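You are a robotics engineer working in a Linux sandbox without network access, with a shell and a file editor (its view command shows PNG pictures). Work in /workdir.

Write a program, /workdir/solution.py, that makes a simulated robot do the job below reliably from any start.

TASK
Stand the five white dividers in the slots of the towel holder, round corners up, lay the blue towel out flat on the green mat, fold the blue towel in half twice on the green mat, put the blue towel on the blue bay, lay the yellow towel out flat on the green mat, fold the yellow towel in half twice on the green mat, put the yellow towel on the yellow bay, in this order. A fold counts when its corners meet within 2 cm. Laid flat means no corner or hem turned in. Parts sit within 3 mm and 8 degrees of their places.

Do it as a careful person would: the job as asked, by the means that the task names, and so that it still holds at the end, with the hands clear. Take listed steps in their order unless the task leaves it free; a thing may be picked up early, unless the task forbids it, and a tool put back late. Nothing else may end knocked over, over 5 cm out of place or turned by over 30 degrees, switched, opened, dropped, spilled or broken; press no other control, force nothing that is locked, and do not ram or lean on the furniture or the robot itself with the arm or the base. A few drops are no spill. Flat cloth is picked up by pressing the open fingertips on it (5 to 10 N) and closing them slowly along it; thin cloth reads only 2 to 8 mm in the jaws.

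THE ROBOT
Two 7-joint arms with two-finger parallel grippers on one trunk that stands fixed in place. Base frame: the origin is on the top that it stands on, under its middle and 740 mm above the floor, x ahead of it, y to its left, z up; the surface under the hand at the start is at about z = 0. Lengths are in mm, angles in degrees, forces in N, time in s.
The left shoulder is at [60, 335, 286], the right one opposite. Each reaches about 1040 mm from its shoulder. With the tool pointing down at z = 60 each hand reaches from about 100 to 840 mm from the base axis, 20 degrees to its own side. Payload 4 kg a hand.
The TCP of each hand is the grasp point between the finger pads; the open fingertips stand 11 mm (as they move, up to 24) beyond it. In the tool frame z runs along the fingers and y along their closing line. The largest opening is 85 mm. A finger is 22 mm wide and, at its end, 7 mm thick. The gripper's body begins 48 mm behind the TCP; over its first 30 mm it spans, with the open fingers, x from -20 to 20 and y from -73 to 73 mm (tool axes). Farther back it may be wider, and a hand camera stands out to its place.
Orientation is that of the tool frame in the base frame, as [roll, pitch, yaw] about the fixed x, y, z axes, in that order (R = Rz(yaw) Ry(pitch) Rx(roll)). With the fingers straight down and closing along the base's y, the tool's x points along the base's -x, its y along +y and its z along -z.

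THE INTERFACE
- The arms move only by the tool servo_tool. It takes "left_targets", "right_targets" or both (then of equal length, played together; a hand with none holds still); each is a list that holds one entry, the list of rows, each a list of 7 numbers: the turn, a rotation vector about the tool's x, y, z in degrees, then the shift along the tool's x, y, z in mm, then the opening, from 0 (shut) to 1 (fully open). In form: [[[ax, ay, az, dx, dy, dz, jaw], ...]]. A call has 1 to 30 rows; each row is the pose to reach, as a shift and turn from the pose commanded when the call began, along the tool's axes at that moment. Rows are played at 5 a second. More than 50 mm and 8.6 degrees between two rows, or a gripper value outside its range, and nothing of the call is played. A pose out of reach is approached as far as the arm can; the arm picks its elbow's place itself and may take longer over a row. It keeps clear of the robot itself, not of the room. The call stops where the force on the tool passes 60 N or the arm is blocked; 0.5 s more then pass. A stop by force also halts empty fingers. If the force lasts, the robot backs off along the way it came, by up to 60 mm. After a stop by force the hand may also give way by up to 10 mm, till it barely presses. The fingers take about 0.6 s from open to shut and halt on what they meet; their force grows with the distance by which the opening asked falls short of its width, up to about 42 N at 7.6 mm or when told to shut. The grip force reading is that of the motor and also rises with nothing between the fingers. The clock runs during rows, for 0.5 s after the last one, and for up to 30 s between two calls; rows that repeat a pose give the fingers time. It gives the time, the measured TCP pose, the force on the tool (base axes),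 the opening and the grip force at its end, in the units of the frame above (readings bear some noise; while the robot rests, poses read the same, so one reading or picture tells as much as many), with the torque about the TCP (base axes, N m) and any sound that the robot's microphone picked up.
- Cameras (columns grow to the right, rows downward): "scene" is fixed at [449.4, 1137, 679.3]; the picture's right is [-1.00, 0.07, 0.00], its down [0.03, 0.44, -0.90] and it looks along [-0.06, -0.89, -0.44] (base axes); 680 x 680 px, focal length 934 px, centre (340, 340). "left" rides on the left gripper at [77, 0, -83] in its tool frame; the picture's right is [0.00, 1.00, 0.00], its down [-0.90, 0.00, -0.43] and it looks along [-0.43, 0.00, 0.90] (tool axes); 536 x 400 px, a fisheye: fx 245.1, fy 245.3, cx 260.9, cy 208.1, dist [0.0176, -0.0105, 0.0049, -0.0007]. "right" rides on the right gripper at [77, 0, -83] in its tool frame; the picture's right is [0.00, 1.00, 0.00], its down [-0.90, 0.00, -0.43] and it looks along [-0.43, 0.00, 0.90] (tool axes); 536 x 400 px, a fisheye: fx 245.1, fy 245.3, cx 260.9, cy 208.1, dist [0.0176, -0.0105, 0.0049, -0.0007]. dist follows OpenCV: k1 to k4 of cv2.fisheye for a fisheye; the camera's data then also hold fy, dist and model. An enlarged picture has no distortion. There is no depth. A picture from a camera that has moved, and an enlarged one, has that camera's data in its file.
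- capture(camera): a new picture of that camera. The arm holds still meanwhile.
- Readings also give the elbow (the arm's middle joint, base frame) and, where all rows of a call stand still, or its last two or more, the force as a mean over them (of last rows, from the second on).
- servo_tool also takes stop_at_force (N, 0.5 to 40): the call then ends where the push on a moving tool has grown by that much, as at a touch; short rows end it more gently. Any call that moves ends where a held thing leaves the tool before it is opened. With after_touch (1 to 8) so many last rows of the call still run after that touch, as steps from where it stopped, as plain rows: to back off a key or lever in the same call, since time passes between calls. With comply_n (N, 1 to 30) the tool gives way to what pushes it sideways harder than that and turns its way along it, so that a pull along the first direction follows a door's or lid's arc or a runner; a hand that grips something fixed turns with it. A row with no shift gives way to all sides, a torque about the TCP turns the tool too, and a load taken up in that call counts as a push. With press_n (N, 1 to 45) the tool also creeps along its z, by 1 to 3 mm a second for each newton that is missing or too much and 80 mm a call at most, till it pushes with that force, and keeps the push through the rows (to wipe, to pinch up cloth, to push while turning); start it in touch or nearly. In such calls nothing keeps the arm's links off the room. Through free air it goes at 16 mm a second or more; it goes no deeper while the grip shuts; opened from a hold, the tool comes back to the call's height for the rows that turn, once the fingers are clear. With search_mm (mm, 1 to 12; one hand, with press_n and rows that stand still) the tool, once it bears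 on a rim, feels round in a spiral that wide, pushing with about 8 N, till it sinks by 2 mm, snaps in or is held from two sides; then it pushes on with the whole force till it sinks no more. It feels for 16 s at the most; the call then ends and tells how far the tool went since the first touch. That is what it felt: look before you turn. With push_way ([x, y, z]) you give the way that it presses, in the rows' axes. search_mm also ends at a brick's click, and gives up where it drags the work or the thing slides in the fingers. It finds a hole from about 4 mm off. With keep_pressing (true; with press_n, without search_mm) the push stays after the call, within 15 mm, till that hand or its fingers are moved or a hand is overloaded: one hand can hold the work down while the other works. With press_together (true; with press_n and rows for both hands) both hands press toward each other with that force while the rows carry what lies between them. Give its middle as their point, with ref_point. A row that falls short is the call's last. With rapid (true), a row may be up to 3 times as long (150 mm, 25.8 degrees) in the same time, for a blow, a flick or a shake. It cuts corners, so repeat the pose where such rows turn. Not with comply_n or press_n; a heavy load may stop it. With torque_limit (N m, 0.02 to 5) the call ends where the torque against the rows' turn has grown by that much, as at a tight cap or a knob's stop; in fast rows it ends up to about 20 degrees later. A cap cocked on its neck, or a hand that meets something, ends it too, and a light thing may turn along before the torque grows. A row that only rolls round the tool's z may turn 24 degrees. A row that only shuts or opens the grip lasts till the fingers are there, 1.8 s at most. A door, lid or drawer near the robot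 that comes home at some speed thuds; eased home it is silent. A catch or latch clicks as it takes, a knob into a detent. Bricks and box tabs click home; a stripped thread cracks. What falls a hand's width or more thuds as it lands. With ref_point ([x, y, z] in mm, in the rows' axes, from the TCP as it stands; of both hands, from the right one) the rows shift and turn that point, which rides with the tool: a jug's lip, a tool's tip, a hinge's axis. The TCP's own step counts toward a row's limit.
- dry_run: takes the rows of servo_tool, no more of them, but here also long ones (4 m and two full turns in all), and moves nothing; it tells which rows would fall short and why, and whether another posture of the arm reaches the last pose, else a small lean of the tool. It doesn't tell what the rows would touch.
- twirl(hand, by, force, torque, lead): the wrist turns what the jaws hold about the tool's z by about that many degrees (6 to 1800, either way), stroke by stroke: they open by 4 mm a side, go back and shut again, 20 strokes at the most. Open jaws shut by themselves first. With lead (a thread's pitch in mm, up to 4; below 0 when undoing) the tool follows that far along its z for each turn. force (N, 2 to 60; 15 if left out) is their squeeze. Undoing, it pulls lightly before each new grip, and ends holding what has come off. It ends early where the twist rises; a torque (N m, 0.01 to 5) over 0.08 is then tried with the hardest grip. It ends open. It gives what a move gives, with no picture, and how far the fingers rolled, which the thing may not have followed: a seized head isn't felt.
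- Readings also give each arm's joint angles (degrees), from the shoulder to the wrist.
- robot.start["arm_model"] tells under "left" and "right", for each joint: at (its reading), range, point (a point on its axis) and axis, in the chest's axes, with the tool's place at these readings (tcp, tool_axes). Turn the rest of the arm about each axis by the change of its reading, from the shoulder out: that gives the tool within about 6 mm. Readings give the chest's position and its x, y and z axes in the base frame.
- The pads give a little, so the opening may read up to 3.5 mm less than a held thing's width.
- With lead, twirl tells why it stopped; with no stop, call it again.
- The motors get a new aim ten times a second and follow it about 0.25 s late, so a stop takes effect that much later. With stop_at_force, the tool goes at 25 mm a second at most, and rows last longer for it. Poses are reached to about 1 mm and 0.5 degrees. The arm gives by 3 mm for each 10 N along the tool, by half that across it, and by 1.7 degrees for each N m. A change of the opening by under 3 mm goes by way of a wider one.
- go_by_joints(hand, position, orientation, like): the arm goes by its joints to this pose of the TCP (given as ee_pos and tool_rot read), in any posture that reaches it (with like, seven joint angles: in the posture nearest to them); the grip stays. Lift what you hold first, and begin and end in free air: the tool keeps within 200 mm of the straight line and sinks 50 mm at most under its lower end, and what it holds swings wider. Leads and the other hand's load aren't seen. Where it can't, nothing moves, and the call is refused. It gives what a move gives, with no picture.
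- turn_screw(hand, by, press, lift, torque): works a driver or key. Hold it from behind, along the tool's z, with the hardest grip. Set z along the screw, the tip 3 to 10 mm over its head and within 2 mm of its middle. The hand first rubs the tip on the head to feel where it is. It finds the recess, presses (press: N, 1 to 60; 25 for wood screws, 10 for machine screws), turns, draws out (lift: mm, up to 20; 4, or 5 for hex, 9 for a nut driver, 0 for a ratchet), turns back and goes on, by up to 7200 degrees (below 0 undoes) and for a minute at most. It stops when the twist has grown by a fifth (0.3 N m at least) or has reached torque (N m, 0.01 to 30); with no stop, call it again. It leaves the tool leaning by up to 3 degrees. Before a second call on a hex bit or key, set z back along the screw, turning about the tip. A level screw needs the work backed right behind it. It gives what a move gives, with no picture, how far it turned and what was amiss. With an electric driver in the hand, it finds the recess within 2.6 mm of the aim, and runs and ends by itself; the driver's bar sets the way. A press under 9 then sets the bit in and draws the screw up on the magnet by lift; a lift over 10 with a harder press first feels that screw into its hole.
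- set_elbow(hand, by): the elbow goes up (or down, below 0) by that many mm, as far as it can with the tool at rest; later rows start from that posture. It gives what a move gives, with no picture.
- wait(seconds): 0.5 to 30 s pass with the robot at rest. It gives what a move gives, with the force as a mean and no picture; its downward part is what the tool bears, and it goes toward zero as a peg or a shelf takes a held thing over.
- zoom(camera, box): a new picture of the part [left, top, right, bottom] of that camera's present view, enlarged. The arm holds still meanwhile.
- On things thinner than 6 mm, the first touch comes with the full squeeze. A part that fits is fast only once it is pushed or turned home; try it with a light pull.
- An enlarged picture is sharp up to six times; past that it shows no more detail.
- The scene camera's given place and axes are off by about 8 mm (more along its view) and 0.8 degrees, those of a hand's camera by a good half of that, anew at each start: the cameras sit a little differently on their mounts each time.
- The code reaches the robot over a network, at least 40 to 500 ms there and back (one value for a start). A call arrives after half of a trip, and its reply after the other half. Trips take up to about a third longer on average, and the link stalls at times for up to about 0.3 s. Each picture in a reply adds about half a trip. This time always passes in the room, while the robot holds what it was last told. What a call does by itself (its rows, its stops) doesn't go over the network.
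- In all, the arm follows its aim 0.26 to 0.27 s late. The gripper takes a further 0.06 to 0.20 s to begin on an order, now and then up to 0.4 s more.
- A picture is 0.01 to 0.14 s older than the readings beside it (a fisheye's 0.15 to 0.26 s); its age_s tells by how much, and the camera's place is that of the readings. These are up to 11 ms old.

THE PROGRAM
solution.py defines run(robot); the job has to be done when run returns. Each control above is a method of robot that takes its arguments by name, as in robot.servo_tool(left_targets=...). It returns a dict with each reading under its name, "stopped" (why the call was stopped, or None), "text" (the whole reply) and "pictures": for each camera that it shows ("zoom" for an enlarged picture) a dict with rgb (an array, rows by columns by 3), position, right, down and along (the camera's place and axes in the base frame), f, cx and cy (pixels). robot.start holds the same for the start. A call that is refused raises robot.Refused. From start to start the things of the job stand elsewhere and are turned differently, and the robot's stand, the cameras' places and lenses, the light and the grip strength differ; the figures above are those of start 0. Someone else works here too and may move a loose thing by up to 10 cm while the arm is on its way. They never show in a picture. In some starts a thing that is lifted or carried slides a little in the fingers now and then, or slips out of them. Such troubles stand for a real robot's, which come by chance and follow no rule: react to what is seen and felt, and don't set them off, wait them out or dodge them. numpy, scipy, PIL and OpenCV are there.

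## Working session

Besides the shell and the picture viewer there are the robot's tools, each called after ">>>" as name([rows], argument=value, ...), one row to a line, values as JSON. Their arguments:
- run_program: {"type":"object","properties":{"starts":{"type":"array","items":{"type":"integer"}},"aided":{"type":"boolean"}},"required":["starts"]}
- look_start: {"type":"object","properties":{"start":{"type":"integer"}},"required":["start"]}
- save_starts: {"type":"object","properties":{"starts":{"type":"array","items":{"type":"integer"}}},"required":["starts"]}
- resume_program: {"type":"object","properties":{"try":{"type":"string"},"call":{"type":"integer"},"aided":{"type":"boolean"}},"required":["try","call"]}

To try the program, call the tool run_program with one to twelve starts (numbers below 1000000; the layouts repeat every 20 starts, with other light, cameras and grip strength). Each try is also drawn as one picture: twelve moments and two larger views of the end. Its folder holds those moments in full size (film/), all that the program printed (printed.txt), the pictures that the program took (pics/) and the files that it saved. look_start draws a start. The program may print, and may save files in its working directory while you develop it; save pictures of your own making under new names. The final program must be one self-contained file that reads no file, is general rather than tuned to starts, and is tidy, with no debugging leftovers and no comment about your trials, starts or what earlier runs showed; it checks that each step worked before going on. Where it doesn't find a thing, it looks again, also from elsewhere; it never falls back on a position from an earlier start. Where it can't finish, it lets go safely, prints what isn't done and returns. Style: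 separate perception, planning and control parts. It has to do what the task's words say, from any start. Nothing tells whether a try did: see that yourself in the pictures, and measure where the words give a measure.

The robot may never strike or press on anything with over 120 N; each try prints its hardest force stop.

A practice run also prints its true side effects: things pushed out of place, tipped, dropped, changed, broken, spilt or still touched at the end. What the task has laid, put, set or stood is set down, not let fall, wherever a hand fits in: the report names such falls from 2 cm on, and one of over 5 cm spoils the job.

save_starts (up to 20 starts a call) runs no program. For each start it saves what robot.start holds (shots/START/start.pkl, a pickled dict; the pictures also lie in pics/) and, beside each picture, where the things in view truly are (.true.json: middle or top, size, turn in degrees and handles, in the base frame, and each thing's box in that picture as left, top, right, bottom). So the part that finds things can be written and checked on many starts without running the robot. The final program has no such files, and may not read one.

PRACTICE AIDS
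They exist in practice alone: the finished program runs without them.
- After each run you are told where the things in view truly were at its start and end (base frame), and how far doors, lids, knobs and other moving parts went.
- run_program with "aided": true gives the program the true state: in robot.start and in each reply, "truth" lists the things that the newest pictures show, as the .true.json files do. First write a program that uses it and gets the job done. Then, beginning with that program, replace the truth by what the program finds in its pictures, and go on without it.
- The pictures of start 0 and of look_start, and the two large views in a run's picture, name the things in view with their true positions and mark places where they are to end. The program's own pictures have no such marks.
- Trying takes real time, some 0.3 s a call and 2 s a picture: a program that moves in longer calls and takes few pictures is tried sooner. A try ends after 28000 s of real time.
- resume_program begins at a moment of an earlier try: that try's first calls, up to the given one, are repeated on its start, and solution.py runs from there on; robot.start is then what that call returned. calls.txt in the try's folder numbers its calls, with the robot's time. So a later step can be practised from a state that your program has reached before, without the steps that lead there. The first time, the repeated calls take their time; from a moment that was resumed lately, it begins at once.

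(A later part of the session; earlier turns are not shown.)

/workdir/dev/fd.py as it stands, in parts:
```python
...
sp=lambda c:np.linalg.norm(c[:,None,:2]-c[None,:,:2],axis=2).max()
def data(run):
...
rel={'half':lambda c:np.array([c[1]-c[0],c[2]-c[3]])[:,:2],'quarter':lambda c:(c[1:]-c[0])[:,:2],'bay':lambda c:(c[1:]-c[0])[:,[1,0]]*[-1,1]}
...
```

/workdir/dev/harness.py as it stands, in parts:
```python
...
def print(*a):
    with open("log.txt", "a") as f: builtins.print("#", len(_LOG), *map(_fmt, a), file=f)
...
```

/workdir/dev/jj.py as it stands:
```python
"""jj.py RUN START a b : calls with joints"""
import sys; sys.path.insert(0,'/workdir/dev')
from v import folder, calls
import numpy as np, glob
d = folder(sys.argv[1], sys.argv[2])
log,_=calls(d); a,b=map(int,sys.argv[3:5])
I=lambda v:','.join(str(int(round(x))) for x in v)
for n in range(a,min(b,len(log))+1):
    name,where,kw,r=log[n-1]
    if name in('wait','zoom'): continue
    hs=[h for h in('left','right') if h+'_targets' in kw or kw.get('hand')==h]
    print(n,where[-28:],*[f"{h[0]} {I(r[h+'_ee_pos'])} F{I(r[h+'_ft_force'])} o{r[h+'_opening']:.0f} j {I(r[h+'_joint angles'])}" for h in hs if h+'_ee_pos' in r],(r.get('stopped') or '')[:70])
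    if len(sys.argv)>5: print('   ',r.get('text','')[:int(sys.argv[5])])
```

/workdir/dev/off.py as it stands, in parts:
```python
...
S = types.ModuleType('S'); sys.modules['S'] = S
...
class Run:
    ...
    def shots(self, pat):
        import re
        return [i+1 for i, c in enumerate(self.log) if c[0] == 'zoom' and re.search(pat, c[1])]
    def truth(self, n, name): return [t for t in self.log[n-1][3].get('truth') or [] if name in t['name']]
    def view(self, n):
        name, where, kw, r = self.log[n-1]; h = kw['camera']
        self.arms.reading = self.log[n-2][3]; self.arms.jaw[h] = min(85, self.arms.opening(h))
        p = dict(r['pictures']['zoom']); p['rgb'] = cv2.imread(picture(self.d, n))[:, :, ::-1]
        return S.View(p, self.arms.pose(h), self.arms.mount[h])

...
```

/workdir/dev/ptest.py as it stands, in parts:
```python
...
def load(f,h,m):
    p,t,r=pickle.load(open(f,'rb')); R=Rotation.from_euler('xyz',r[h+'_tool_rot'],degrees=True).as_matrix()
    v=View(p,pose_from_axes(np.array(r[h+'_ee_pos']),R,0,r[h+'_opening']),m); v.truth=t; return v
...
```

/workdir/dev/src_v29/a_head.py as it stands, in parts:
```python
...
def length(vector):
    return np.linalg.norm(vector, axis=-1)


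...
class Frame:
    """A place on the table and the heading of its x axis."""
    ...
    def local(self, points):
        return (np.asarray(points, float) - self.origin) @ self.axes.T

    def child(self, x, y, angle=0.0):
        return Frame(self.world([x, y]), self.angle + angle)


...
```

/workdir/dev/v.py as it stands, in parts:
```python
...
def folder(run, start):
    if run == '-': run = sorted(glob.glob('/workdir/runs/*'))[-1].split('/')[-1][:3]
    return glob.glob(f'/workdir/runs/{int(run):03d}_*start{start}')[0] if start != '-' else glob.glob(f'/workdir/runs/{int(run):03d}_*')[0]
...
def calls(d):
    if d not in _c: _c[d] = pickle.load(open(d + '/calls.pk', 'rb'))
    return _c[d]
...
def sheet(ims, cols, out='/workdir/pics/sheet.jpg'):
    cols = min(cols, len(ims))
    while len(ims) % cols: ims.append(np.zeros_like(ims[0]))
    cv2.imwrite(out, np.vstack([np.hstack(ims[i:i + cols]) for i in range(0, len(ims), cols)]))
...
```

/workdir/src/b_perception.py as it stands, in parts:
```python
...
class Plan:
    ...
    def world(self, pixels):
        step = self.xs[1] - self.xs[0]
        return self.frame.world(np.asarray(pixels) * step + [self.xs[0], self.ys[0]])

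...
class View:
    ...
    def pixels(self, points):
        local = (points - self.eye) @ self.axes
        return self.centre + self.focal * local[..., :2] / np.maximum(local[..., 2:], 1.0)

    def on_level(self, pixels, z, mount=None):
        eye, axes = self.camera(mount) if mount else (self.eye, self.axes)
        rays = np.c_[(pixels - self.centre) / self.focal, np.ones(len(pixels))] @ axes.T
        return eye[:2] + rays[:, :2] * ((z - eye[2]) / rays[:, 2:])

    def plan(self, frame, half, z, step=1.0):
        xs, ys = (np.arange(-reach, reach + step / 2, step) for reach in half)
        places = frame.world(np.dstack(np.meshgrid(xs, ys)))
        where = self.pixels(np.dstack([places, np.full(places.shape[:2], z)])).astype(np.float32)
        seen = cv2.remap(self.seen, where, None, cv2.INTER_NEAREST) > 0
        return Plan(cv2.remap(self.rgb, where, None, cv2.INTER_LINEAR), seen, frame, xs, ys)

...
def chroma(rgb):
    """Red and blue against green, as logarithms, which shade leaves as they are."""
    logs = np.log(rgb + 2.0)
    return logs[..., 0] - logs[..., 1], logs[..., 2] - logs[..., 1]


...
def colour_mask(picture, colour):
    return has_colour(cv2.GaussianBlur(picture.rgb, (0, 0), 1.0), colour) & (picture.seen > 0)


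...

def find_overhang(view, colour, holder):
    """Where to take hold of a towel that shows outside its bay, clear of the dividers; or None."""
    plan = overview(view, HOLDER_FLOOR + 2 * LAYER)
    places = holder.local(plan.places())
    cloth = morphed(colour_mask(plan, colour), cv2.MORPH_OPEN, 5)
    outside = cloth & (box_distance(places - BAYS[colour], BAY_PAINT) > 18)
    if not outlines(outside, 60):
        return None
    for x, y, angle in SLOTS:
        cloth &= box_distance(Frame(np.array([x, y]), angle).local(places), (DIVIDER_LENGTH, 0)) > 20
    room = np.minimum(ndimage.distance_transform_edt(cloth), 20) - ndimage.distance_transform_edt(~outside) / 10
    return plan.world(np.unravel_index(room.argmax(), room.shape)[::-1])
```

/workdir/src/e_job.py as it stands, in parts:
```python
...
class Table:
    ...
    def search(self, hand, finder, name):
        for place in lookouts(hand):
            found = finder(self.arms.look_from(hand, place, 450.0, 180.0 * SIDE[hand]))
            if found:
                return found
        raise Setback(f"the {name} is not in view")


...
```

```bash
cd /workdir && python3 dev/jj.py 097 74 380 388 | cut -c1-150; python3 - <<'E'
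import sys,glob; sys.path.insert(0,'dev'); from v import *
for s,a in ((75,377),(76,416)):
    log=calls(folder('097',s))[0]
    n=[n for n in range(a,a+12) if log[n][0]=='zoom'][0]
    print(s,n+1,[(t['centre'],t['own_corners']) for t in log[n][3]['truth'] if t['name']=='yellow towel'])
    print([[round(x) for x in r] for r in log[a-1][2]['left_targets'][0][-2:]])
E
```

```text
380 sh/_put_away/travel/_untwist r 380,-562,228 F-1,0,0 o86 j -31,16,6,102,-2,62,-52 
381 _run/finish/_put_away/travel r 286,-480,152 F-1,1,0 o0 j -29,9,6,131,-1,40,-54 
382 _custom_run/finish/_put_away r 221,-482,90 F0,0,0 o0 j -39,17,5,140,-3,28,-44 
383 look_at_bay/look_from/travel r 314,-375,287 F0,0,-1 o85 j -12,-3,-16,115,12,71,-108 
386 inish/_peek/look_from/travel r 233,-422,175 F0,0,1 o85 j -18,-4,-10,140,18,45,-104 
75 385 [([399.0, -420.0, 36.0], [[374.0, -311.0, 23.0], [354.0, -559.0, 25.0], [422.0, -449.0, 5.0], [387.0, -416.0, 15.0]])]
[[0, 16, 0, 38, 115, -162, 1], [0, 18, 0, 48, 132, -173, 1]]
76 423 [([405.0, -422.0, 35.0], [[380.0, -296.0, 27.0], [310.0, -503.0, 17.0], [394.0, -503.0, 27.0], [387.0, -366.0, 25.0]])]
[[0, 16, 0, 40, 116, -162, 1], [0, 18, 0, 49, 133, -173, 1]]
```

```bash
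cd /workdir && cat dev/o_hf.py | head -20; cat > dev/o_h.py <<'E'
import sys; sys.path.insert(0,'/workdir/dev')
import fd, numpy as np
from v import *
I=lambda a:' '.join(','.join(str(int(round(x))) for x in r) for r in np.atleast_2d(a))
D=[T for T in fd.data(sys.argv[1]) if 'half' in T]
for T in sorted(D,key=lambda T:(T['half'][2]-T['half'][3])[0]):
    log=calls(T['dir'])[0]; n=[n for n in range(T['n']['flat'],T['n']['half']) if 'press_n' in log[n][2]][0]
    w=[[log[k][3][h+'_opening'] for k in(n,n+1)] for h in('left','right')]
    print(T['id'],'L',*w[0],'z0',int(T['flat'][2,2]),I([*(T['half'][2]-T['half'][3])[:2],T['half'][2,2]]),'l4',I(T['half'][3]-T['flat'][3]),'R',*w[1],I([*(T['half'][1]-T['half'][0])[:2],T['half'][1,2]]))
E
python3 dev/o_h.py 097; python3 dev/o_hf.py 097 73b 69y 75b 72y 76b 70y 68y 74b
```

```text
"""o_hf.py RUN id... : far edge flat, and after the first fold"""
import sys; sys.path.insert(0,'/workdir/dev')
import fd
from off import *
run=sys.argv[1]; D=[T for T in fd.data(run) if 'bay' in T]
ims=[]
for i in sys.argv[2:]:
    T=[T for T in D if T['id']==i][0]; R=Run(run,i[:-1]); row=[]
    for key,z in (('flat',5),('half',9)):
        v=R.view(T['n'][key]); f=Frame(np.array([490.,62.]),90)
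        p=v.plan(f,(165,50),z,0.6); g=p.rgb[...,2 if i[-1]=='b' else 0]; g=np.clip((g/np.median(g[100:150,200:350])-0.35)*270,0,255)
        im=cv2.cvtColor(g.astype(np.uint8),8)
        for c,col in zip(T[key],((0,0,255),(0,255,0),(0,255,0),(0,0,255))):
            u=(f.local(v.on_level(v.pixels(np.array([c])),z)[0])+(165,50))/0.6; cv2.circle(im,tuple(int(x) for x in u),2,col,-1)
        im=np.ascontiguousarray(im[:,::-1]); cv2.putText(im,i+str(T[key][:,2].astype(int)),(200,13),0,.45,(0,200,200),1); ims.append(im)
sheet(ims,2)
75b L 4.0 2.4 z0 6 -10,-16,10 l4 -5,-1,-1 R 4.5 3.9 -7,-5,19
73b L 5.0 4.2 z0 10 -9,-15,9 l4 -2,1,0 R 4.1 3.8 4,0,15
73y L 5.6 3.2 z0 8 -9,-14,10 l4 -4,0,0 R 4.4 4.1 7,-1,20
66y L 4.4 3.0 z0 13 -8,-11,11 l4 -4,0,-2 R 4.3 4.3 14,1,20
69y L 4.2 3.2 z0 13 -8,-12,9 l4 0,0,-1 R 4.5 3.9 -2,-1,20
66y L 4.3 2.7 z0 12 -7,-14,11 l4 -1,0,0 R 3.9 3.9 0,-3,21
67y L 4.8 4.2 z0 9 -7,-13,9 l4 -4,-1,0 R 4.3 4.3 4,-2,20
72y L 4.7 4.3 z0 12 -7,-17,9 l4 0,-1,-1 R 4.7 4.3 -2,-1,18
72b L 5.0 2.8 z0 11 -6,-16,9 l4 -1,1,-1 R 4.5 4.5 0,-3,15
66b L 3.9 2.4 z0 5 -5,-23,10 l4 -2,0,-1 R 4.2 4.2 -1,-2,22
77y L 4.6 3.9 z0 3 -3,-9,17 l4 -2,1,0 R 4.1 4.1 1,-5,24
73y L 4.3 4.3 z0 3 -1,-9,18 l4 0,0,0 R 4.6 4.6 2,-4,23
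67b L 4.0 4.0 z0 3 0,-3,21 l4 1,0,-1 R 5.4 3.1 -1,3,13
68b L 4.5 2.9 z0 8 0,-18,12 l4 -3,1,-1 R 5.2 5.2 -1,-7,8
70b L 4.9 4.9 z0 3 0,-9,23 l4 -1,0,0 R 3.8 3.8 -1,-1,21
67b L 3.9 3.9 z0 3 1,-9,16 l4 0,0,0 R 4.2 4.2 2,-4,17
68y L 3.8 3.8 z0 3 1,-4,24 l4 0,0,0 R 6.5 2.9 -2,-1,12
69b L 5.4 5.4 z0 3 1,-10,18 l4 -1,0,-3 R 4.1 4.1 -1,-3,22
69b L 5.2 5.2 z0 3 2,-9,21 l4 0,1,-1 R 4.4 3.7 4,0,8
74y L 4.5 4.5 z0 3 2,-4,18 l4 0,0,-1 R 4.4 3.5 2,-2,8
77b L 3.9 3.9 z0 3 2,-16,22 l4 -2,1,0 R 4.4 4.1 -1,-3,22
74y L 4.9 4.3 z0 7 3,-8,9 l4 -1,0,0 R 5.0 4.7 0,-6,20
72b L 4.4 4.4 z0 3 4,-8,20 l4 -1,0,0 R 5.5 4.7 3,-3,10
76y L 6.0 4.1 z0 5 4,-7,11 l4 -5,0,-1 R 4.7 4.4 4,-3,19
71b L 3.5 3.5 z0 3 5,-13,21 l4 0,0,0 R 4.0 3.6 5,1,13
71y L 6.5 4.4 z0 11 6,-9,8 l4 -1,0,0 R 4.3 4.3 5,-1,20
74b L 6.5 4.2 z0 5 6,-9,8 l4 -1,0,0 R 4.8 4.5 4,-4,16
77y L 5.2 4.3 z0 5 6,-7,7 l4 -2,0,-1 R 4.2 4.2 6,-3,19
70b L 4.5 4.5 z0 3 7,-11,18 l4 -3,1,-3 R 4.2 4.2 19,1,18
75y L 4.9 4.0 z0 5 7,-9,9 l4 -1,1,-2 R 4.4 4.4 0,-5,16
76y L 6.6 4.9 z0 8 8,-10,9 l4 -3,1,0 R 4.6 4.3 2,-4,24
70y L 4.7 4.1 z0 8 9,-7,9 l4 0,2,-4 R 3.9 3.9 3,-5,19
75y L 7.0 6.2 z0 4 10,-12,13 l4 -1,0,0 R 4.4 4.4 2,-4,26
76b L 7.1 6.0 z0 8 11,-10,4 l4 -6,1,0 R 4.2 4.2 3,-5,15
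71b L 6.9 6.0 z0 5 13,-7,7 l4 -1,1,-1 R 6.3 3.9 25,0,6
```

View /workdir/pics/sheet.jpg

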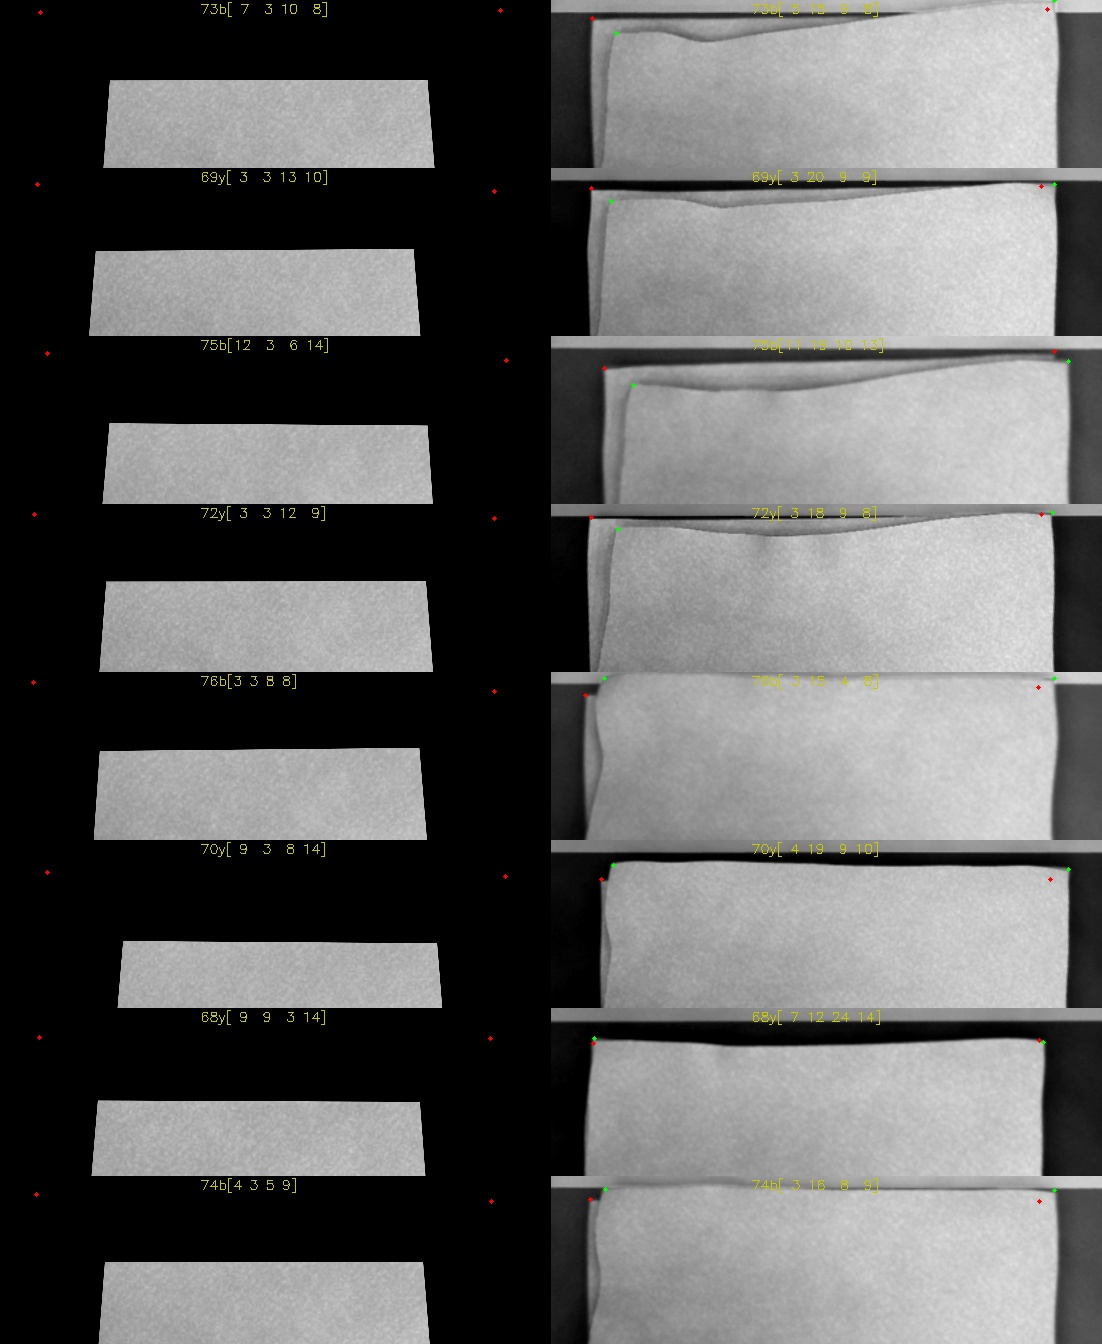

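```bash
cd /workdir && cat > dev/o_m.py <<'E'
import sys,pickle; sys.path.insert(0,'/workdir/dev')
import fd, numpy as np
from v import *
I=lambda a:' '.join(','.join(str(int(round(x))) for x in r) for r in np.atleast_2d(a))
D=[T for r in sys.argv[1:] for T in fd.data(r) if 'bay' in T]
for T in D:
    log=calls(T['dir'])[0]; n=[n for n in range(T['n']['quarter'],T['n']['bay']) if 'press_n' in log[n][2] and '_pinch' in log[n][1]][-1]
    T['w']=np.array([[log[k][3][h+'_opening'] for h in('right','left')] for k in(n,n+1)]); T['F']=(log[n+1][3]['right_ft_force'][1]-log[n+1][3]['left_ft_force'][1])/2
pickle.dump(D,open('/workdir/dev/D.pk','wb'))
for T in sorted(D,key=lambda T:-fd.sp(T['bay'])):
    b=T['bay']; s=fd.sp(b); m=b[3,:2]-b[:,:2].min(0)
    if s>17.5: print(T['id'],round(s),I(fd.rel['bay'](b)),'q',round(fd.sp(T['quarter'])),'M',I(m),'w',I(T['w']),'F',round(T['F']))
    else: print(f"[{round(s)} M{I(m)} w{I(T['w'])} F{round(T['F'])}]",end=' ')
E
python3 dev/o_m.py 095 096 097
```

```text
71y 40 8,-12 9,-10 10,28 q 10 M 40,0 w 16,15 14,14 F 4
69b 31 18,-7 19,-11 29,11 q 15 M 22,0 w 11,13 10,8 F 8
45b 29 -5,-7 -29,-4 -14,-5 q 25 M 2,14 w 14,11 12,11 F 6
63y 29 18,-6 20,-21 22,-12 q 24 M 9,0 w 12,13 9,12 F 5
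54y 28 5,-27 3,-28 0,-15 q 15 M 13,5 w 15,17 12,14 F 6
62y 28 -2,-12 -19,-13 0,7 q 21 M 20,0 w 15,16 13,14 F 9
75b 27 -7,-13 -25,-10 -13,-9 q 22 M 4,13 w 14,14 13,14 F 5
52y 26 -1,-3 -24,10 -4,7 q 19 M 10,4 w 12,11 12,10 F 4
68y 25 2,-8 5,-25 10,-17 q 24 M 8,0 w 10,10 9,8 F 4
67b 25 -2,-6 5,-24 7,-20 q 28 M 4,0 w 14,12 11,11 F 3
54b 24 -4,-11 -1,-7 4,12 q 14 M 23,0 w 18,17 14,15 F 6
70b 24 18,-8 9,-13 19,9 q 16 M 22,0 w 12,14 10,10 F 6
51b 24 2,-24 8,-15 -2,-11 q 14 M 13,10 w 12,17 11,15 F 3
44y 24 8,-10 9,-22 2,-7 q 20 M 15,7 w 13,10 11,9 F 6
42y 23 -4,-9 8,-22 7,-9 q 18 M 13,1 w 13,9 11,8 F 4
48b 23 11,-14 1,-12 -10,-4 q 22 M 10,21 w 15,14 13,14 F 5
69b 23 0,-3 -2,-12 5,10 q 15 M 22,0 w 14,14 12,12 F 5
45y 23 1,-12 6,-12 7,10 q 17 M 22,0 w 14,13 12,12 F 5
73y 23 16,-15 17,-15 19,-4 q 14 M 11,0 w 15,16 12,14 F 6
44y 22 -1,-12 -20,-9 -12,-10 q 19 M 2,12 w 15,13 14,12 F 5
67b 22 6,-5 13,-3 18,12 q 18 M 17,0 w 15,17 13,16 F 5
43y 21 2,-6 9,-19 8,-13 q 16 M 6,1 w 11,14 10,11 F 4
46y 21 15,-14 16,-11 13,-5 q 10 M 9,3 w 14,12 12,10 F 6
51y 20 1,-16 -1,-20 1,-5 q 15 M 15,0 w 14,16 10,14 F 6
74y 20 6,-1 3,-12 2,8 q 19 M 20,4 w 18,19 14,14 F 5
55b 20 -6,-14 -2,-12 4,3 q 16 M 17,0 w 15,16 12,14 F 6
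43b 19 9,-10 10,-16 3,-15 q 14 M 1,7 w 11,15 9,14 F 6
55y 19 4,1 5,-6 10,12 q 13 M 18,0 w 16,16 14,15 F 5
44b 18 -4,-11 4,-18 4,-6 q 14 M 12,0 w 13,15 10,12 F 3
49b 18 2,-3 -4,-12 0,6 q 15 M 18,2 w 17,16 13,13 F 5
73b 18 4,-4 -14,-1 -3,4 q 20 M 8,7 w 18,18 14,16 F 5
60y 18 6,-13 5,-10 5,5 q 15 M 18,1 w 14,13 12,12 F 6
41b 18 5,-1 0,-7 5,10 q 17 M 17,0 w 18,15 14,14 F 6
48y 18 13,-12 12,-11 13,0 q 9 M 12,0 w 12,15 10,14 F 5
[17 M11,9 w14,13 12,13 F6] [17 M17,0 w12,15 11,13 F5] [17 M13,3 w12,16 10,15 F4] [17 M17,0 w17,17 13,15 F6] [17 M17,0 w17,17 13,15 F6] [16 M12,5 w12,14 10,12 F6] [16 M16,1 w17,16 14,14 F5] [16 M16,0 w15,14 14,14 F5] [16 M13,9 w16,15 13,13 F7] [16 M12,10 w13,13 11,12 F4] [15 M8,13 w15,15 13,14 F6] [15 M15,0 w14,14 12,12 F6] [15 M8,6 w16,14 14,13 F6] [15 M12,4 w16,15 14,13 F7] [15 M8,9 w18,16 15,13 F9] [15 M9,2 w17,16 14,14 F5] [15 M15,2 w17,17 14,14 F3] [15 M9,1 w12,14 12,13 F4] [15 M13,6 w16,15 13,13 F7] [15 M13,1 w17,14 13,13 F6] [15 M14,4 w16,16 13,14 F5] [14 M8,9 w14,13 12,12 F7] [14 M9,7 w18,15 15,14 F5] [14 M10,1 w15,15 14,14 F6] [14 M13,4 w16,18 13,16 F6] [14 M13,5 w14,13 12,11 F7] [14 M12,7 w17,17 14,15 F6] [14 M11,1 w16,15 14,14 F4] [14 M10,3 w16,12 14,11 F5] [14 M13,0 w15,14 12,10 F5] [14 M3,5 w15,15 12,13 F5] [13 M10,3 w13,14 11,12 F6] [13 M13,0 w17,18 14,16 F6] [13 M7,8 w15,15 14,14 F4] [13 M8,3 w15,15 12,12 F5] [13 M12,4 w17,16 15,16 F6] [12 M10,7 w17,16 14,14 F2] [12 M11,3 w16,16 14,16 F3] [12 M12,2 w15,10 12,9 F4] [12 M5,6 w16,15 14,14 F7] [12 M6,7 w16,16 13,14 F3] [11 M10,4 w16,14 14,13 F6] [11 M11,0 w14,14 13,14 F6] [11 M9,4 w14,14 12,12 F5] [10 M10,0 w15,15 14,14 F5] 
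```

```bash
cd /workdir && python3 - <<'E'
import sys,pickle; sys.path.insert(0,'/workdir/dev')
import fd, numpy as np
from v import *
D=pickle.load(open('dev/D.pk','rb')); R=[]
for T in D:
    log=calls(T['dir'])[0]; n=[n for n in range(T['n']['half'],T['n']['quarter']) if 'press_n' in log[n][2]][-1]
    w=[log[k][3]['left_opening'] for k in(n,n+1)]; h=fd.rel['half'](T['half']); q=fd.rel['quarter'](T['quarter'])
    R.append([*w,h[1,0],h[1,1],T['half'][2,2],T['half'][3,2],q[1,0],q[1,1],q[2,0],q[2,1]])
R=np.array(R); R=R[R[:,7].argsort()]
np.set_printoptions(precision=1,suppress=True,linewidth=200)
print('w0 w1 hx hy z3 z4 l3x l3y l4x l4y')
for r in [*R[:12],*R[-5:]]: print(*r[:2],*np.round(r[2:]).astype(int))
print(R[12:-5].mean(0),R[12:-5].std(0)); print(np.round(np.corrcoef(R.T)[6:]*100).astype(int))
E
```

```text
w0 w1 hx hy z3 z4 l3x l3y l4x l4y
9.2 8.6 0 -3 21 13 7 -25 9 -11
8.6 7.7 1 -4 24 14 3 -24 5 -11
9.5 8.4 5 -1 8 3 8 -23 5 -7
9.6 8.6 11 -2 13 8 9 -18 2 1
8.5 8.1 3 -2 22 12 0 -15 4 1
8.0 6.9 -3 -9 17 11 -5 -15 2 1
8.7 7.0 12 -10 4 8 3 -14 -1 -2
8.0 6.6 1 -9 16 3 5 -14 10 3
7.9 6.8 2 -9 21 5 -2 -14 4 0
10.2 9.0 12 -10 19 7 2 -14 -6 1
8.4 7.4 6 -13 8 10 1 -13 -2 -3
8.8 7.4 4 -11 9 8 3 -13 3 0
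7.9 6.5 -10 -16 10 13 -22 0 -6 4
8.6 6.9 -5 -23 10 4 -3 1 3 0
8.8 6.9 -13 -25 9 4 -25 2 -10 1
7.5 6.6 -15 -21 10 3 -17 8 0 5
8.4 7.1 -7 -17 9 8 -4 8 2 6
[  9.    7.7   3.  -10.7  13.6   8.6  -0.7  -9.3   1.9   3.3] [1.8 1.8 5.7 3.2 5.5 3.5 6.9 2.6 4.2 3.2]
[[ 31  30  78  69  22  -6 100 -39  67   6]
 [  5   2 -40 -64 -15  -7 -39 100 -21  55]
 [ 15  16  19  54  33 -13  67 -21 100  22]
 [ 35  33   3   0  22  -5   6  55  22 100]]
```

```bash
cd /workdir && cat > dev/o_b.py <<'E'
import sys,glob,re; sys.path.insert(0,'/workdir/dev'); from v import *
for run in sys.argv[1:]:
  for d in sorted(glob.glob(f'/workdir/runs/{run}*')):
    log=calls(d)[0]; s=''; on=False
    for n,(name,where,kw,r) in enumerate(log,1):
        on|='_fetch_back' in where
        if '_fold_once' in where and on: on=False; s+=' OK'
        if on and 'press_n' in kw:
            m=re.search('_fetch_back|_shake_out|_free_an|_turn_over|_lay_flat',where).group(0)
            s+=f" {'B' if 'fetch' in m else m[1]}{'#%d:'%n if 'fetch' in m else ''}"+'/'.join(f"{h[0].upper() if m=='_free_an' else ''}{r[h+'_opening']:.0f}" for h in('left','right') if h+'_targets' in kw)
    if s: print(d[-2:],s)
E
python3 dev/o_b.py 095 096 097; python3 dev/v.py pics '097:66,70,71:_fetch_back|_free_an_edge|_survey' 150 9 nomark >/dev/null; python3 - <<'E'
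import sys; sys.path.insert(0,'/workdir/dev')
from off import *
ims=[]
for s in (66,70,71,72):
    R=Run('097',s); a=R.shots('_fetch_back')[0]
    ns=[n for n in R.shots('_survey') if n>a][:8]
    for n in ns:
        p=R.view(n).plan(Frame(np.array([440.,60.])),(260,220),6,3.2); im=np.ascontiguousarray(p.rgb.clip(0,255).astype(np.uint8)[::-1,:,::-1])
        t=min(R.truth(n,'towel')[:0]+[t for t in R.truth(n,'towel') if 'own_corners' in t],key=lambda t:abs(t['centre'][1]-60))
        for c in t['own_corners']: cv2.circle(im,(int((c[0]-180)/3.2),int((280-c[1])/3.2)),2,(0,0,255),-1)
        ims.append(im)
    ims+=[ims[-1]*0]*(8-len(ns))
sheet(ims,8)
E
```

```text
42  B#435:6 fL7 fR6 l4/5 OK
43  B#426:7 fL5 fR5 l4/3 l5/5 t4/4 OK
44  B#410:8 fL7 fR7 fL4 fR5 l3/5 OK
45  B#415:6 fL4 fR7 l3/4 l4/5 OK
66  B#295:7 fL5 fL2 fR4 l4/4 OK
67  B#308:11 fL4 fR3 l5/3 OK
69  B#310:10 fL3 fR4 l5/3 OK
70  B#297:4 fL6 fR4 l4/4 l3/4 t5/4 OK
71  B#281:7 fL6 fL4 fR4 l5/4 OK
72  B#309:8 fL8 l8/6 s5 fL8 fR7 l5/3 OK
73  B#297:9 fL6 fR6 l5/4 l5/4 t6/4 l4/3 OK
74  B#285:11 fL4 fR9 l5/3 OK
75  B#285:8 fL4 fR7 l5/4 OK B#389:10 s7 fL4 fR5 l4/4
76  B#297:7 fL6 fR7 l5/4 l4/5 t6/4 OK B#426:6 s7
77  B#269:4 fL5 fR8 l5/5 t4/5 OK
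```

View /workdir/pics/sheet.jpg

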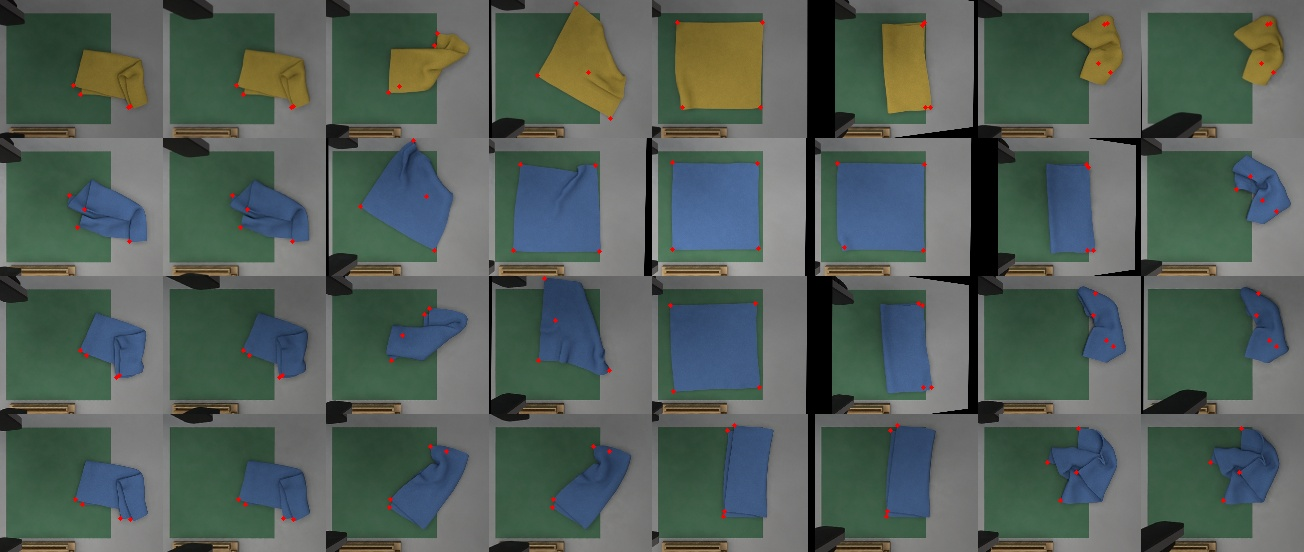

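```bash
cd /workdir && cat > dev/mk_set.py <<'E'
"""plans about corners: x,y run into the cloth"""
import sys; sys.path.insert(0,'/workdir/dev')
import fd
from off import *
out=[]; cache={}
for run in sys.argv[1:]:
  for T in fd.data(run):
    key=(run,T['id'][:-1]); R=cache[key]=cache.get(key) or Run(*key); col={'b':'blue','y':'yellow'}[T['id'][-1]]
    def keep(kind,n,c,**k):
        v=R.view(n); v.rgb=v.rgb.clip(0,255).astype(np.uint8); out.append(dict(id=T['id'],kind=kind,view=v,c=c,col=col,T=T,**k))
    if 'half' in T: keep('half',T['n']['half'],T['half'])
    if 'quarter' in T: keep('quarter',T['n']['quarter'],T['quarter'])
    if 'bay' in T:
        n=[n for n in R.shots('peek|_check_bay') if T['n']['quarter']<n<=T['n']['bay']+6]
        if n:
            h=[t for c in R.log[:n[-1]] for t in c[3].get('truth') or [] if t['name']==col+' bay'][-1]
            keep('bay',n[-1],T['bay'],bay=np.array((h.get('top') or h.get('centre'))[:2]))
pickle.dump(out,open('/workdir/dev/set.pk','wb')); print(len(out))
E
python3 dev/mk_set.py 095 096 097; python3 - <<'E'
import sys; sys.path.insert(0,'/workdir/dev')
from off import *
X=pickle.load(open('dev/set.pk','rb')); ims=[]
for kind in('bay','quarter','half'):
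  for s in [s for s in X if s['kind']==kind][::(5 if kind!='quarter' else 11)][:(14 if kind!='quarter' else 7)]:
    v=s['view']; v.rgb=v.rgb.astype(np.float32)
    f=Frame(s['c'][3,:2],{'bay':0,'quarter':90,'half':180}[kind]).child(20,20)
    p=v.plan(f,(45,45),s['c'][3,2]+3,0.5); g=np.log(p.rgb.mean(2)+2)
    gx=ndimage.gaussian_filter(g,(4,1.2),order=(0,1))*2; gy=ndimage.gaussian_filter(g,(1.2,4),order=(1,0))*2
    im=np.dstack([gy*0,gy,gx]); im=np.ascontiguousarray((np.sqrt(im.clip(0)/0.1).clip(0,1)*255).astype(np.uint8))
    top=s['c'][2 if kind=='half' else 3]; cv2.circle(im,tuple(((f.local(top[:2])+45)*2).astype(int).tolist()),3,(255,255,255),1); ims.append(im)
sheet(ims,7)
E
```

```text
246
```

View /workdir/pics/sheet.jpg

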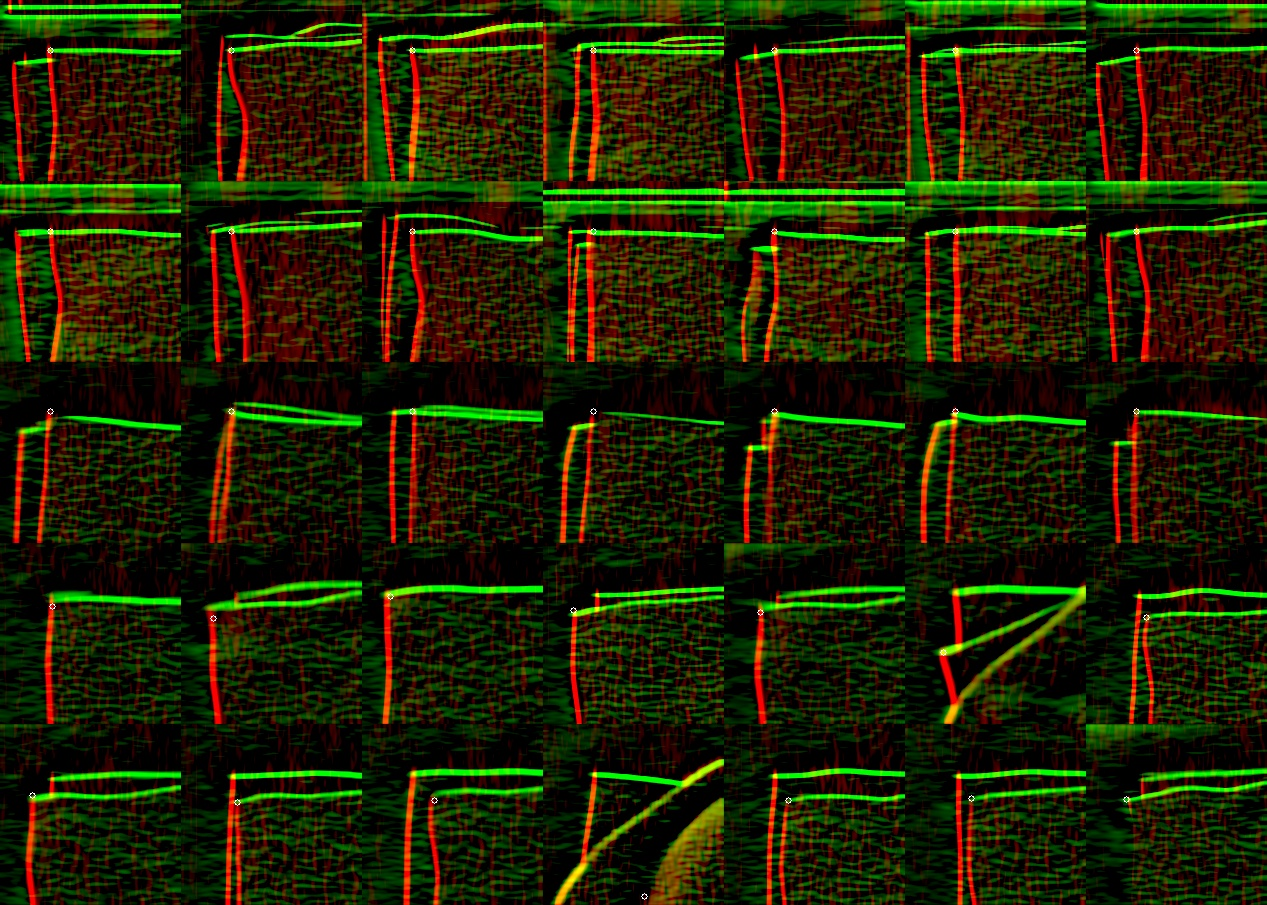

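```bash
cd /workdir && python3 - <<'E'
import sys; sys.path.insert(0,'dev'); from ed import *
sub(B,'def find_overhang(','''def layer_corners(view, colour, corner, z):
    """The corners of a folded towel's layers that show near a frame whose axes run into the cloth."""
    plan = view.plan(corner.child(14.0, 14.0), (40, 40), z, 0.5)
    shade = np.log(plan.rgb.mean(axis=2) + 2.0) + 0.5 * np.abs(np.subtract(*chroma(plan.rgb)))

    def edge_onward(picture):
        """How sharply the picture brightens along its rows, in the few rows that follow each place."""
        sharp, soft = (ndimage.gaussian_filter(picture, (2.0, blur), order=(0, 1)) for blur in (1.2, 4.0))
        rise = ndimage.maximum_filter1d(sharp - soft.clip(0), 3, axis=1)
        return ndimage.minimum_filter1d(rise, 5, axis=0, origin=-2)

    score = np.minimum(edge_onward(shade), edge_onward(shade.T).T)
    score *= np.roll(colour_mask(plan, colour), (-5, -5), axis=(0, 1))
    rows, columns = np.nonzero((score > THR) & (score == ndimage.maximum_filter(score, 7)))
    return plan.world(np.c_[columns, rows])


def find_overhang(''')
E
cat > dev/o_lc.py <<'E'
import sys; sys.path.insert(0,'/workdir/dev')
from off import *
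import fd
X=pickle.load(open('/workdir/dev/set.pk','rb'))
for s in X: s['view'].rgb=s['view'].rgb.astype(np.float32)
for thr in map(float,sys.argv[1:]):
  S.THR=thr
  for kind in('bay','quarter','half'):
    rows=[]
    for s in [s for s in X if s['kind']==kind]:
        v,c,T=s['view'],s['c'],s['T']
        f,z,known={'bay':(Frame(s.get('bay',0)+np.array([-70,-64.]),0),32,[]),'quarter':(Frame(T['flat'][0,:2],90),18,[T['flat'][0,:2]]),'half':(Frame(T['flat'][3,:2],180),11,[T['flat'][3,:2]])}[kind]
        if kind=='half': c=c[[3,2]]
        p=layer_corners(v,s['col'],f,z); seen=v.on_level(v.pixels(c+[0,0,2.6]),z)
        d=length(p[:,None]-seen[None]) if len(p) else np.full((1,len(c)),99.)
        rows.append((fd.sp(c),fd.sp(np.array([*p,*known])) if len(p) else 99,(d.min(1)>5).sum(),d[:,-1].min(),s['id']))
    print(thr,kind,len(rows),'false',[(r[4],int(r[1]),int(r[0])) for r in rows if r[2] and r[1]>r[0]+3],'top missed',[(r[4],int(r[3])) for r in rows if r[3]>4])
    if len(sys.argv)==2: print(' '.join(f'{r[0]:.0f}:{r[1]:.0f}' for r in sorted(rows)))
E
python3 dev/o_lc.py 0.006 0.009 0.013
```

```text
0.006 bay 79 false [('41b', 63, 17), ('41y', 79, 12), ('42b', 26, 13), ('42y', 64, 23), ('42b', 58, 16), ('43b', 60, 18), ('43y', 74, 21), ('43b', 65, 14), ('44b', 65, 18), ('44y', 72, 21), ('44y', 63, 23), ('45b', 60, 29), ('45y', 61, 15), ('45y', 62, 22), ('46b', 40, 13), ('46y', 79, 20), ('47b', 60, 17), ('47y', 77, 13), ('48b', 70, 23), ('48y', 68, 17), ('49b', 62, 18), ('49y', 67, 12), ('50b', 58, 12), ('50y', 52, 13), ('51b', 63, 24), ('51y', 68, 20), ('52b', 66, 12), ('52y', 69, 26), ('53b', 69, 15), ('53y', 69, 14), ('54b', 47, 24), ('54y', 63, 28), ('55b', 58, 19), ('55y', 63, 18), ('56b', 76, 14), ('56y', 75, 16), ('57b', 77, 17), ('57y', 73, 14), ('58b', 66, 14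), ('58y', 73, 14), ('60b', 54, 16), ('60y', 65, 18), ('61b', 66, 11), ('62b', 64, 13), ('62y', 73, 27), ('63b', 65, 15), ('63y', 63, 29), ('64b', 56, 11), ('65b', 71, 15), ('66b', 71, 11), ('66y', 55, 13), ('67b', 63, 24), ('67y', 59, 10), ('67b', 47, 21), ('68b', 57, 12), ('68y', 67, 25), ('69b', 60, 31), ('69y', 72, 12), ('69b', 59, 23), ('70b', 60, 24), ('70y', 61, 15), ('71b', 71, 13), ('71y', 71, 40), ('72b', 55, 14), ('72y', 74, 15), ('72b', 71, 17), ('73b', 71, 18), ('73y', 74, 15), ('73y', 72, 22), ('74b', 60, 13), ('74y', 64, 15), ('74y', 70, 20), ('75b', 62, 26), ('75y', 62, 17), ('76b', 72, 12), ('76y', 62, 13), ('77b', 66, 15), ('77y', 70, 17), ('77y', 65, 14)] top missed []
0.006 quarter 81 false [('41b', 58, 17), ('41y', 56, 14), ('42b', 28, 10), ('42y', 42, 18), ('42b', 58, 16), ('43b', 43, 14), ('43y', 41, 16), ('44y', 43, 19), ('44y', 69, 20), ('45y', 26, 18), ('46b', 55, 11), ('46y', 60, 10), ('47b', 60, 13), ('47y', 38, 16), ('48b', 66, 22), ('48y', 54, 9), ('49b', 54, 15), ('50b', 42, 10), ('50y', 41, 12), ('51b', 19, 14), ('51y', 51, 15), ('52b', 30, 17), ('52y', 53, 18), ('53b', 62, 11), ('53y', 30, 9), ('54b', 61, 14), ('54y', 78, 15), ('56b', 52, 11), ('57b', 54, 12), ('57y', 53, 18), ('58b', 63, 12), ('58y', 35, 18), ('60b', 58, 13), ('60y', 59, 15), ('61b', 44, 13), ('62b', 44, 16), ('64b', 25, 10), ('65b', 60, 18), ('66b', 12, 6), ('66y', 55, 14), ('67b', 83, 27), ('67y', 38, 15), ('67b', 58, 17), ('68b', 53, 17), ('68y', 42, 24), ('69b', 60, 15), ('69b', 59, 15), ('70b', 34, 16), ('70y', 46, 13), ('71b', 80, 11), ('71y', 44, 10), ('72b', 69, 10), ('72y', 55, 9), ('72b', 47, 15), ('73b', 42, 19), ('73y', 43, 26), ('73y', 52, 14), ('74b', 24, 11), ('74y', 24, 12), ('74y', 51, 19), ('75b', 66, 22), ('75y', 37, 12), ('75y', 73, 13), ('76b', 21, 13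), ('76y', 24, 14), ('76y', 62, 13), ('77b', 42, 9), ('77y', 62, 13), ('77y', 60, 17)] top missed [('43b', 8), ('44y', 6), ('46y', 5), ('51b', 11), ('54y', 6), ('70y', 5), ('77y', 10)]
0.006 half 86 false [('42b', 52, 15), ('42y', 51, 4), ('42b', 41, 7), ('43b', 64, 15), ('43b', 46, 12), ('44y', 51, 11), ('45b', 38, 28), ('45y', 19, 8), ('46b', 46, 13), ('46y', 50, 13), ('47b', 47, 11), ('47y', 41, 14), ('48b', 54, 15), ('48y', 63, 10), ('49b', 54, 12), ('50b', 64, 15), ('52b', 37, 10), ('53b', 62, 14), ('53y', 32, 13), ('54b', 55, 9), ('54y', 59, 18), ('55b', 21, 9), ('55y', 33, 10), ('56y', 24, 7), ('57b', 55, 15), ('57y', 34, 17), ('58b', 58, 15), ('60b', 27, 14), ('61b', 36, 12), ('62b', 25, 11), ('63y', 10, 5), ('64b', 37, 13), ('65b', 59, 15), ('65y', 99, 66), ('66b', 45, 23), ('66y', 27, 15), ('67b', 50, 3), ('67y', 40, 14), ('67b', 47, 9), ('68b', 48, 18), ('68y', 21, 4), ('69b', 17, 10), ('69y', 26, 14), ('69b', 40, 9), ('70b', 44, 9), ('70b', 54, 13), ('71b', 62, 13), ('71y', 29, 10), ('71b', 24, 14), ('72b', 46, 17), ('72y', 43, 18), ('72b', 59, 8), ('73b', 22, 17), ('73y', 23, 16), ('73y', 32, 9), ('74b', 34, 10), ('74y', 55, 4), ('75y', 55, 11), ('77b', 56, 16), ('77y', 45, 9), ('77y', 57, 9)] top missed [('51y', 32), ('58y', 12), ('62y', 13), ('65y', 99), ('66b', 21), ('66y', 7), ('66y', 9), ('67y', 6), ('69y', 12), ('71b', 4), ('72b', 5), ('72y', 16), ('73y', 7), ('77y', 4)]
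0.009 bay 79 false [('41b', 21, 17), ('41y', 70, 12), ('42b', 26, 13), ('42y', 41, 23), ('42b', 36, 16), ('43b', 60, 18), ('43y', 57, 21), ('43b', 24, 14), ('44y', 69, 21), ('44y', 63, 23), ('45y', 55, 15), ('45y', 48, 22), ('46b', 24, 13), ('46y', 29, 20), ('47b', 24, 17), ('47y', 72, 13), ('48y', 53, 17), ('49b', 40, 18), ('49y', 67, 12), ('50b', 28, 12), ('50y', 28, 13), ('51b', 44, 24), ('51y', 62, 20), ('52b', 26, 12), ('52y', 69, 26), ('53b', 27, 15), ('53y', 26, 14), ('54b', 35, 24), ('54y', 63, 28), ('55b', 25, 19), ('55y', 28, 18), ('56b', 29, 14), ('56y', 29, 16), ('57b', 46, 17), ('57y', 52, 14), ('58b', 27, 14), ('58y', 36, 14), ('60b', 24, 16), ('60y', 28, 18), ('61b', 54, 11), ('62b', 40, 13), ('62y', 71, 27), ('63b', 54, 15), ('63y', 61, 29), ('64b', 48, 11), ('65b', 23, 15), ('66b', 28, 11), ('66y', 38, 13), ('67y', 44, 10), ('68b', 57, 12), ('69y', 51, 12), ('69b', 26, 23), ('70y', 46, 15), ('71b', 48, 13), ('71y', 71, 40), ('72b', 29, 14), ('72y', 31, 15), ('72b', 25, 17), ('73b', 58, 18), ('73y', 64, 15), ('73y', 63, 22), ('74b', 35, 13), ('74y', 57, 15), ('74y', 56, 20), ('75b', 45, 26), ('75y', 42, 17), ('76b', 24, 12), ('76y', 33, 13), ('77b', 58, 15), ('77y', 59, 17), ('77y', 63, 14)] top missed []
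0.009 quarter 81 false [('42y', 23, 18), ('46b', 21, 11), ('48b', 53, 22), ('53b', 21, 11), ('54b', 27, 14), ('54y', 30, 15), ('74y', 24, 12), ('77b', 17, 9), ('77y', 60, 17)] top missed [('43b', 8), ('44y', 17), ('45y', 12), ('46b', 5), ('46y', 8), ('51b', 11), ('54y', 6), ('56b', 10), ('67b', 5), ('70y', 11), ('77y', 10)]
0.009 half 86 false [('42y', 26, 4), ('43b', 29, 15), ('46b', 27, 13), ('47y', 41, 14), ('65y', 99, 66), ('67b', 50, 3), ('70b', 22, 13)] top missed [('45b', 25), ('51y', 32), ('52y', 22), ('53y', 10), ('57y', 14), ('58y', 12), ('62y', 13), ('65b', 14), ('65y', 99), ('66b', 21), ('66y', 11), ('66y', 9), ('67y', 12), ('69y', 12), ('71b', 4), ('72b', 5), ('72y', 16), ('73y', 12), ('76b', 5), ('77y', 4)]
0.013 bay 79 false [('41b', 21, 17), ('41y', 70, 12), ('42b', 26, 13), ('42y', 41, 23), ('42b', 28, 16), ('43b', 27, 18), ('43y', 41, 21), ('43b', 24, 14), ('44y', 59, 21), ('44y', 58, 23), ('45y', 34, 15), ('45y', 29, 22), ('46b', 24, 13), ('47b', 22, 17), ('47y', 63, 13), ('48y', 23, 17), ('49b', 26, 18), ('49y', 33, 12), ('50b', 28, 12), ('50y', 28, 13), ('51b', 27, 24), ('51y', 62, 20), ('52b', 26, 12), ('53b', 27, 15), ('53y', 26, 14), ('55b', 25, 19), ('55y', 28, 18), ('56b', 29, 14), ('56y', 29, 16), ('57b', 26, 17), ('57y', 32, 14), ('58b', 27, 14), ('58y', 26, 14), ('60b', 24, 16), ('60y', 28, 18), ('61b', 26, 11), ('62b', 29, 13), ('62y', 56, 27), ('63b', 30, 15), ('64b', 24, 11), ('65b', 23, 15), ('66b', 21, 11), ('66y', 27, 13), ('67y', 28, 10), ('68b', 18, 12), ('69y', 51, 12), ('69b', 26, 23), ('70y', 30, 15), ('71b', 25, 13), ('71y', 51, 40), ('72b', 24, 14), ('72y', 22, 15), ('72b', 25, 17), ('73b', 24, 18), ('73y', 29, 15), ('73y', 47, 22), ('74b', 25, 13), ('74y', 31, 15), ('74y', 56, 20), ('75y', 30, 17), ('76b', 24, 12), ('76y', 33, 13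), ('77b', 24, 15), ('77y', 43, 17), ('77y', 44, 14)] top missed [('46y', 7), ('77y', 11)]
0.013 quarter 81 false [('67b', 99, 27), ('76b', 99, 13)] top missed [('41y', 10), ('43b', 8), ('44b', 12), ('44y', 17), ('45y', 14), ('46b', 5), ('46y', 8), ('49b', 13), ('51b', 11), ('51y', 5), ('54y', 6), ('56b', 10), ('57y', 4), ('64b', 9), ('66b', 7), ('67b', 99), ('67b', 16), ('70y', 11), ('74b', 10), ('75y', 7), ('76b', 99), ('76y', 5), ('77y', 10)]
0.013 half 86 false [('65y', 99, 66), ('67b', 25, 3)] top missed [('44y', 17), ('45b', 25), ('51y', 32), ('52y', 22), ('53y', 10), ('57y', 14), ('58y', 12), ('62y', 13), ('65b', 14), ('65y', 99), ('66b', 21), ('66y', 11), ('66y', 9), ('67y', 12), ('68b', 16), ('69y', 12), ('71b', 4), ('72b', 14), ('72y', 16), ('73b', 14), ('73y', 12), ('75b', 17), ('76b', 5), ('77y', 6), ('77y', 4)]
```

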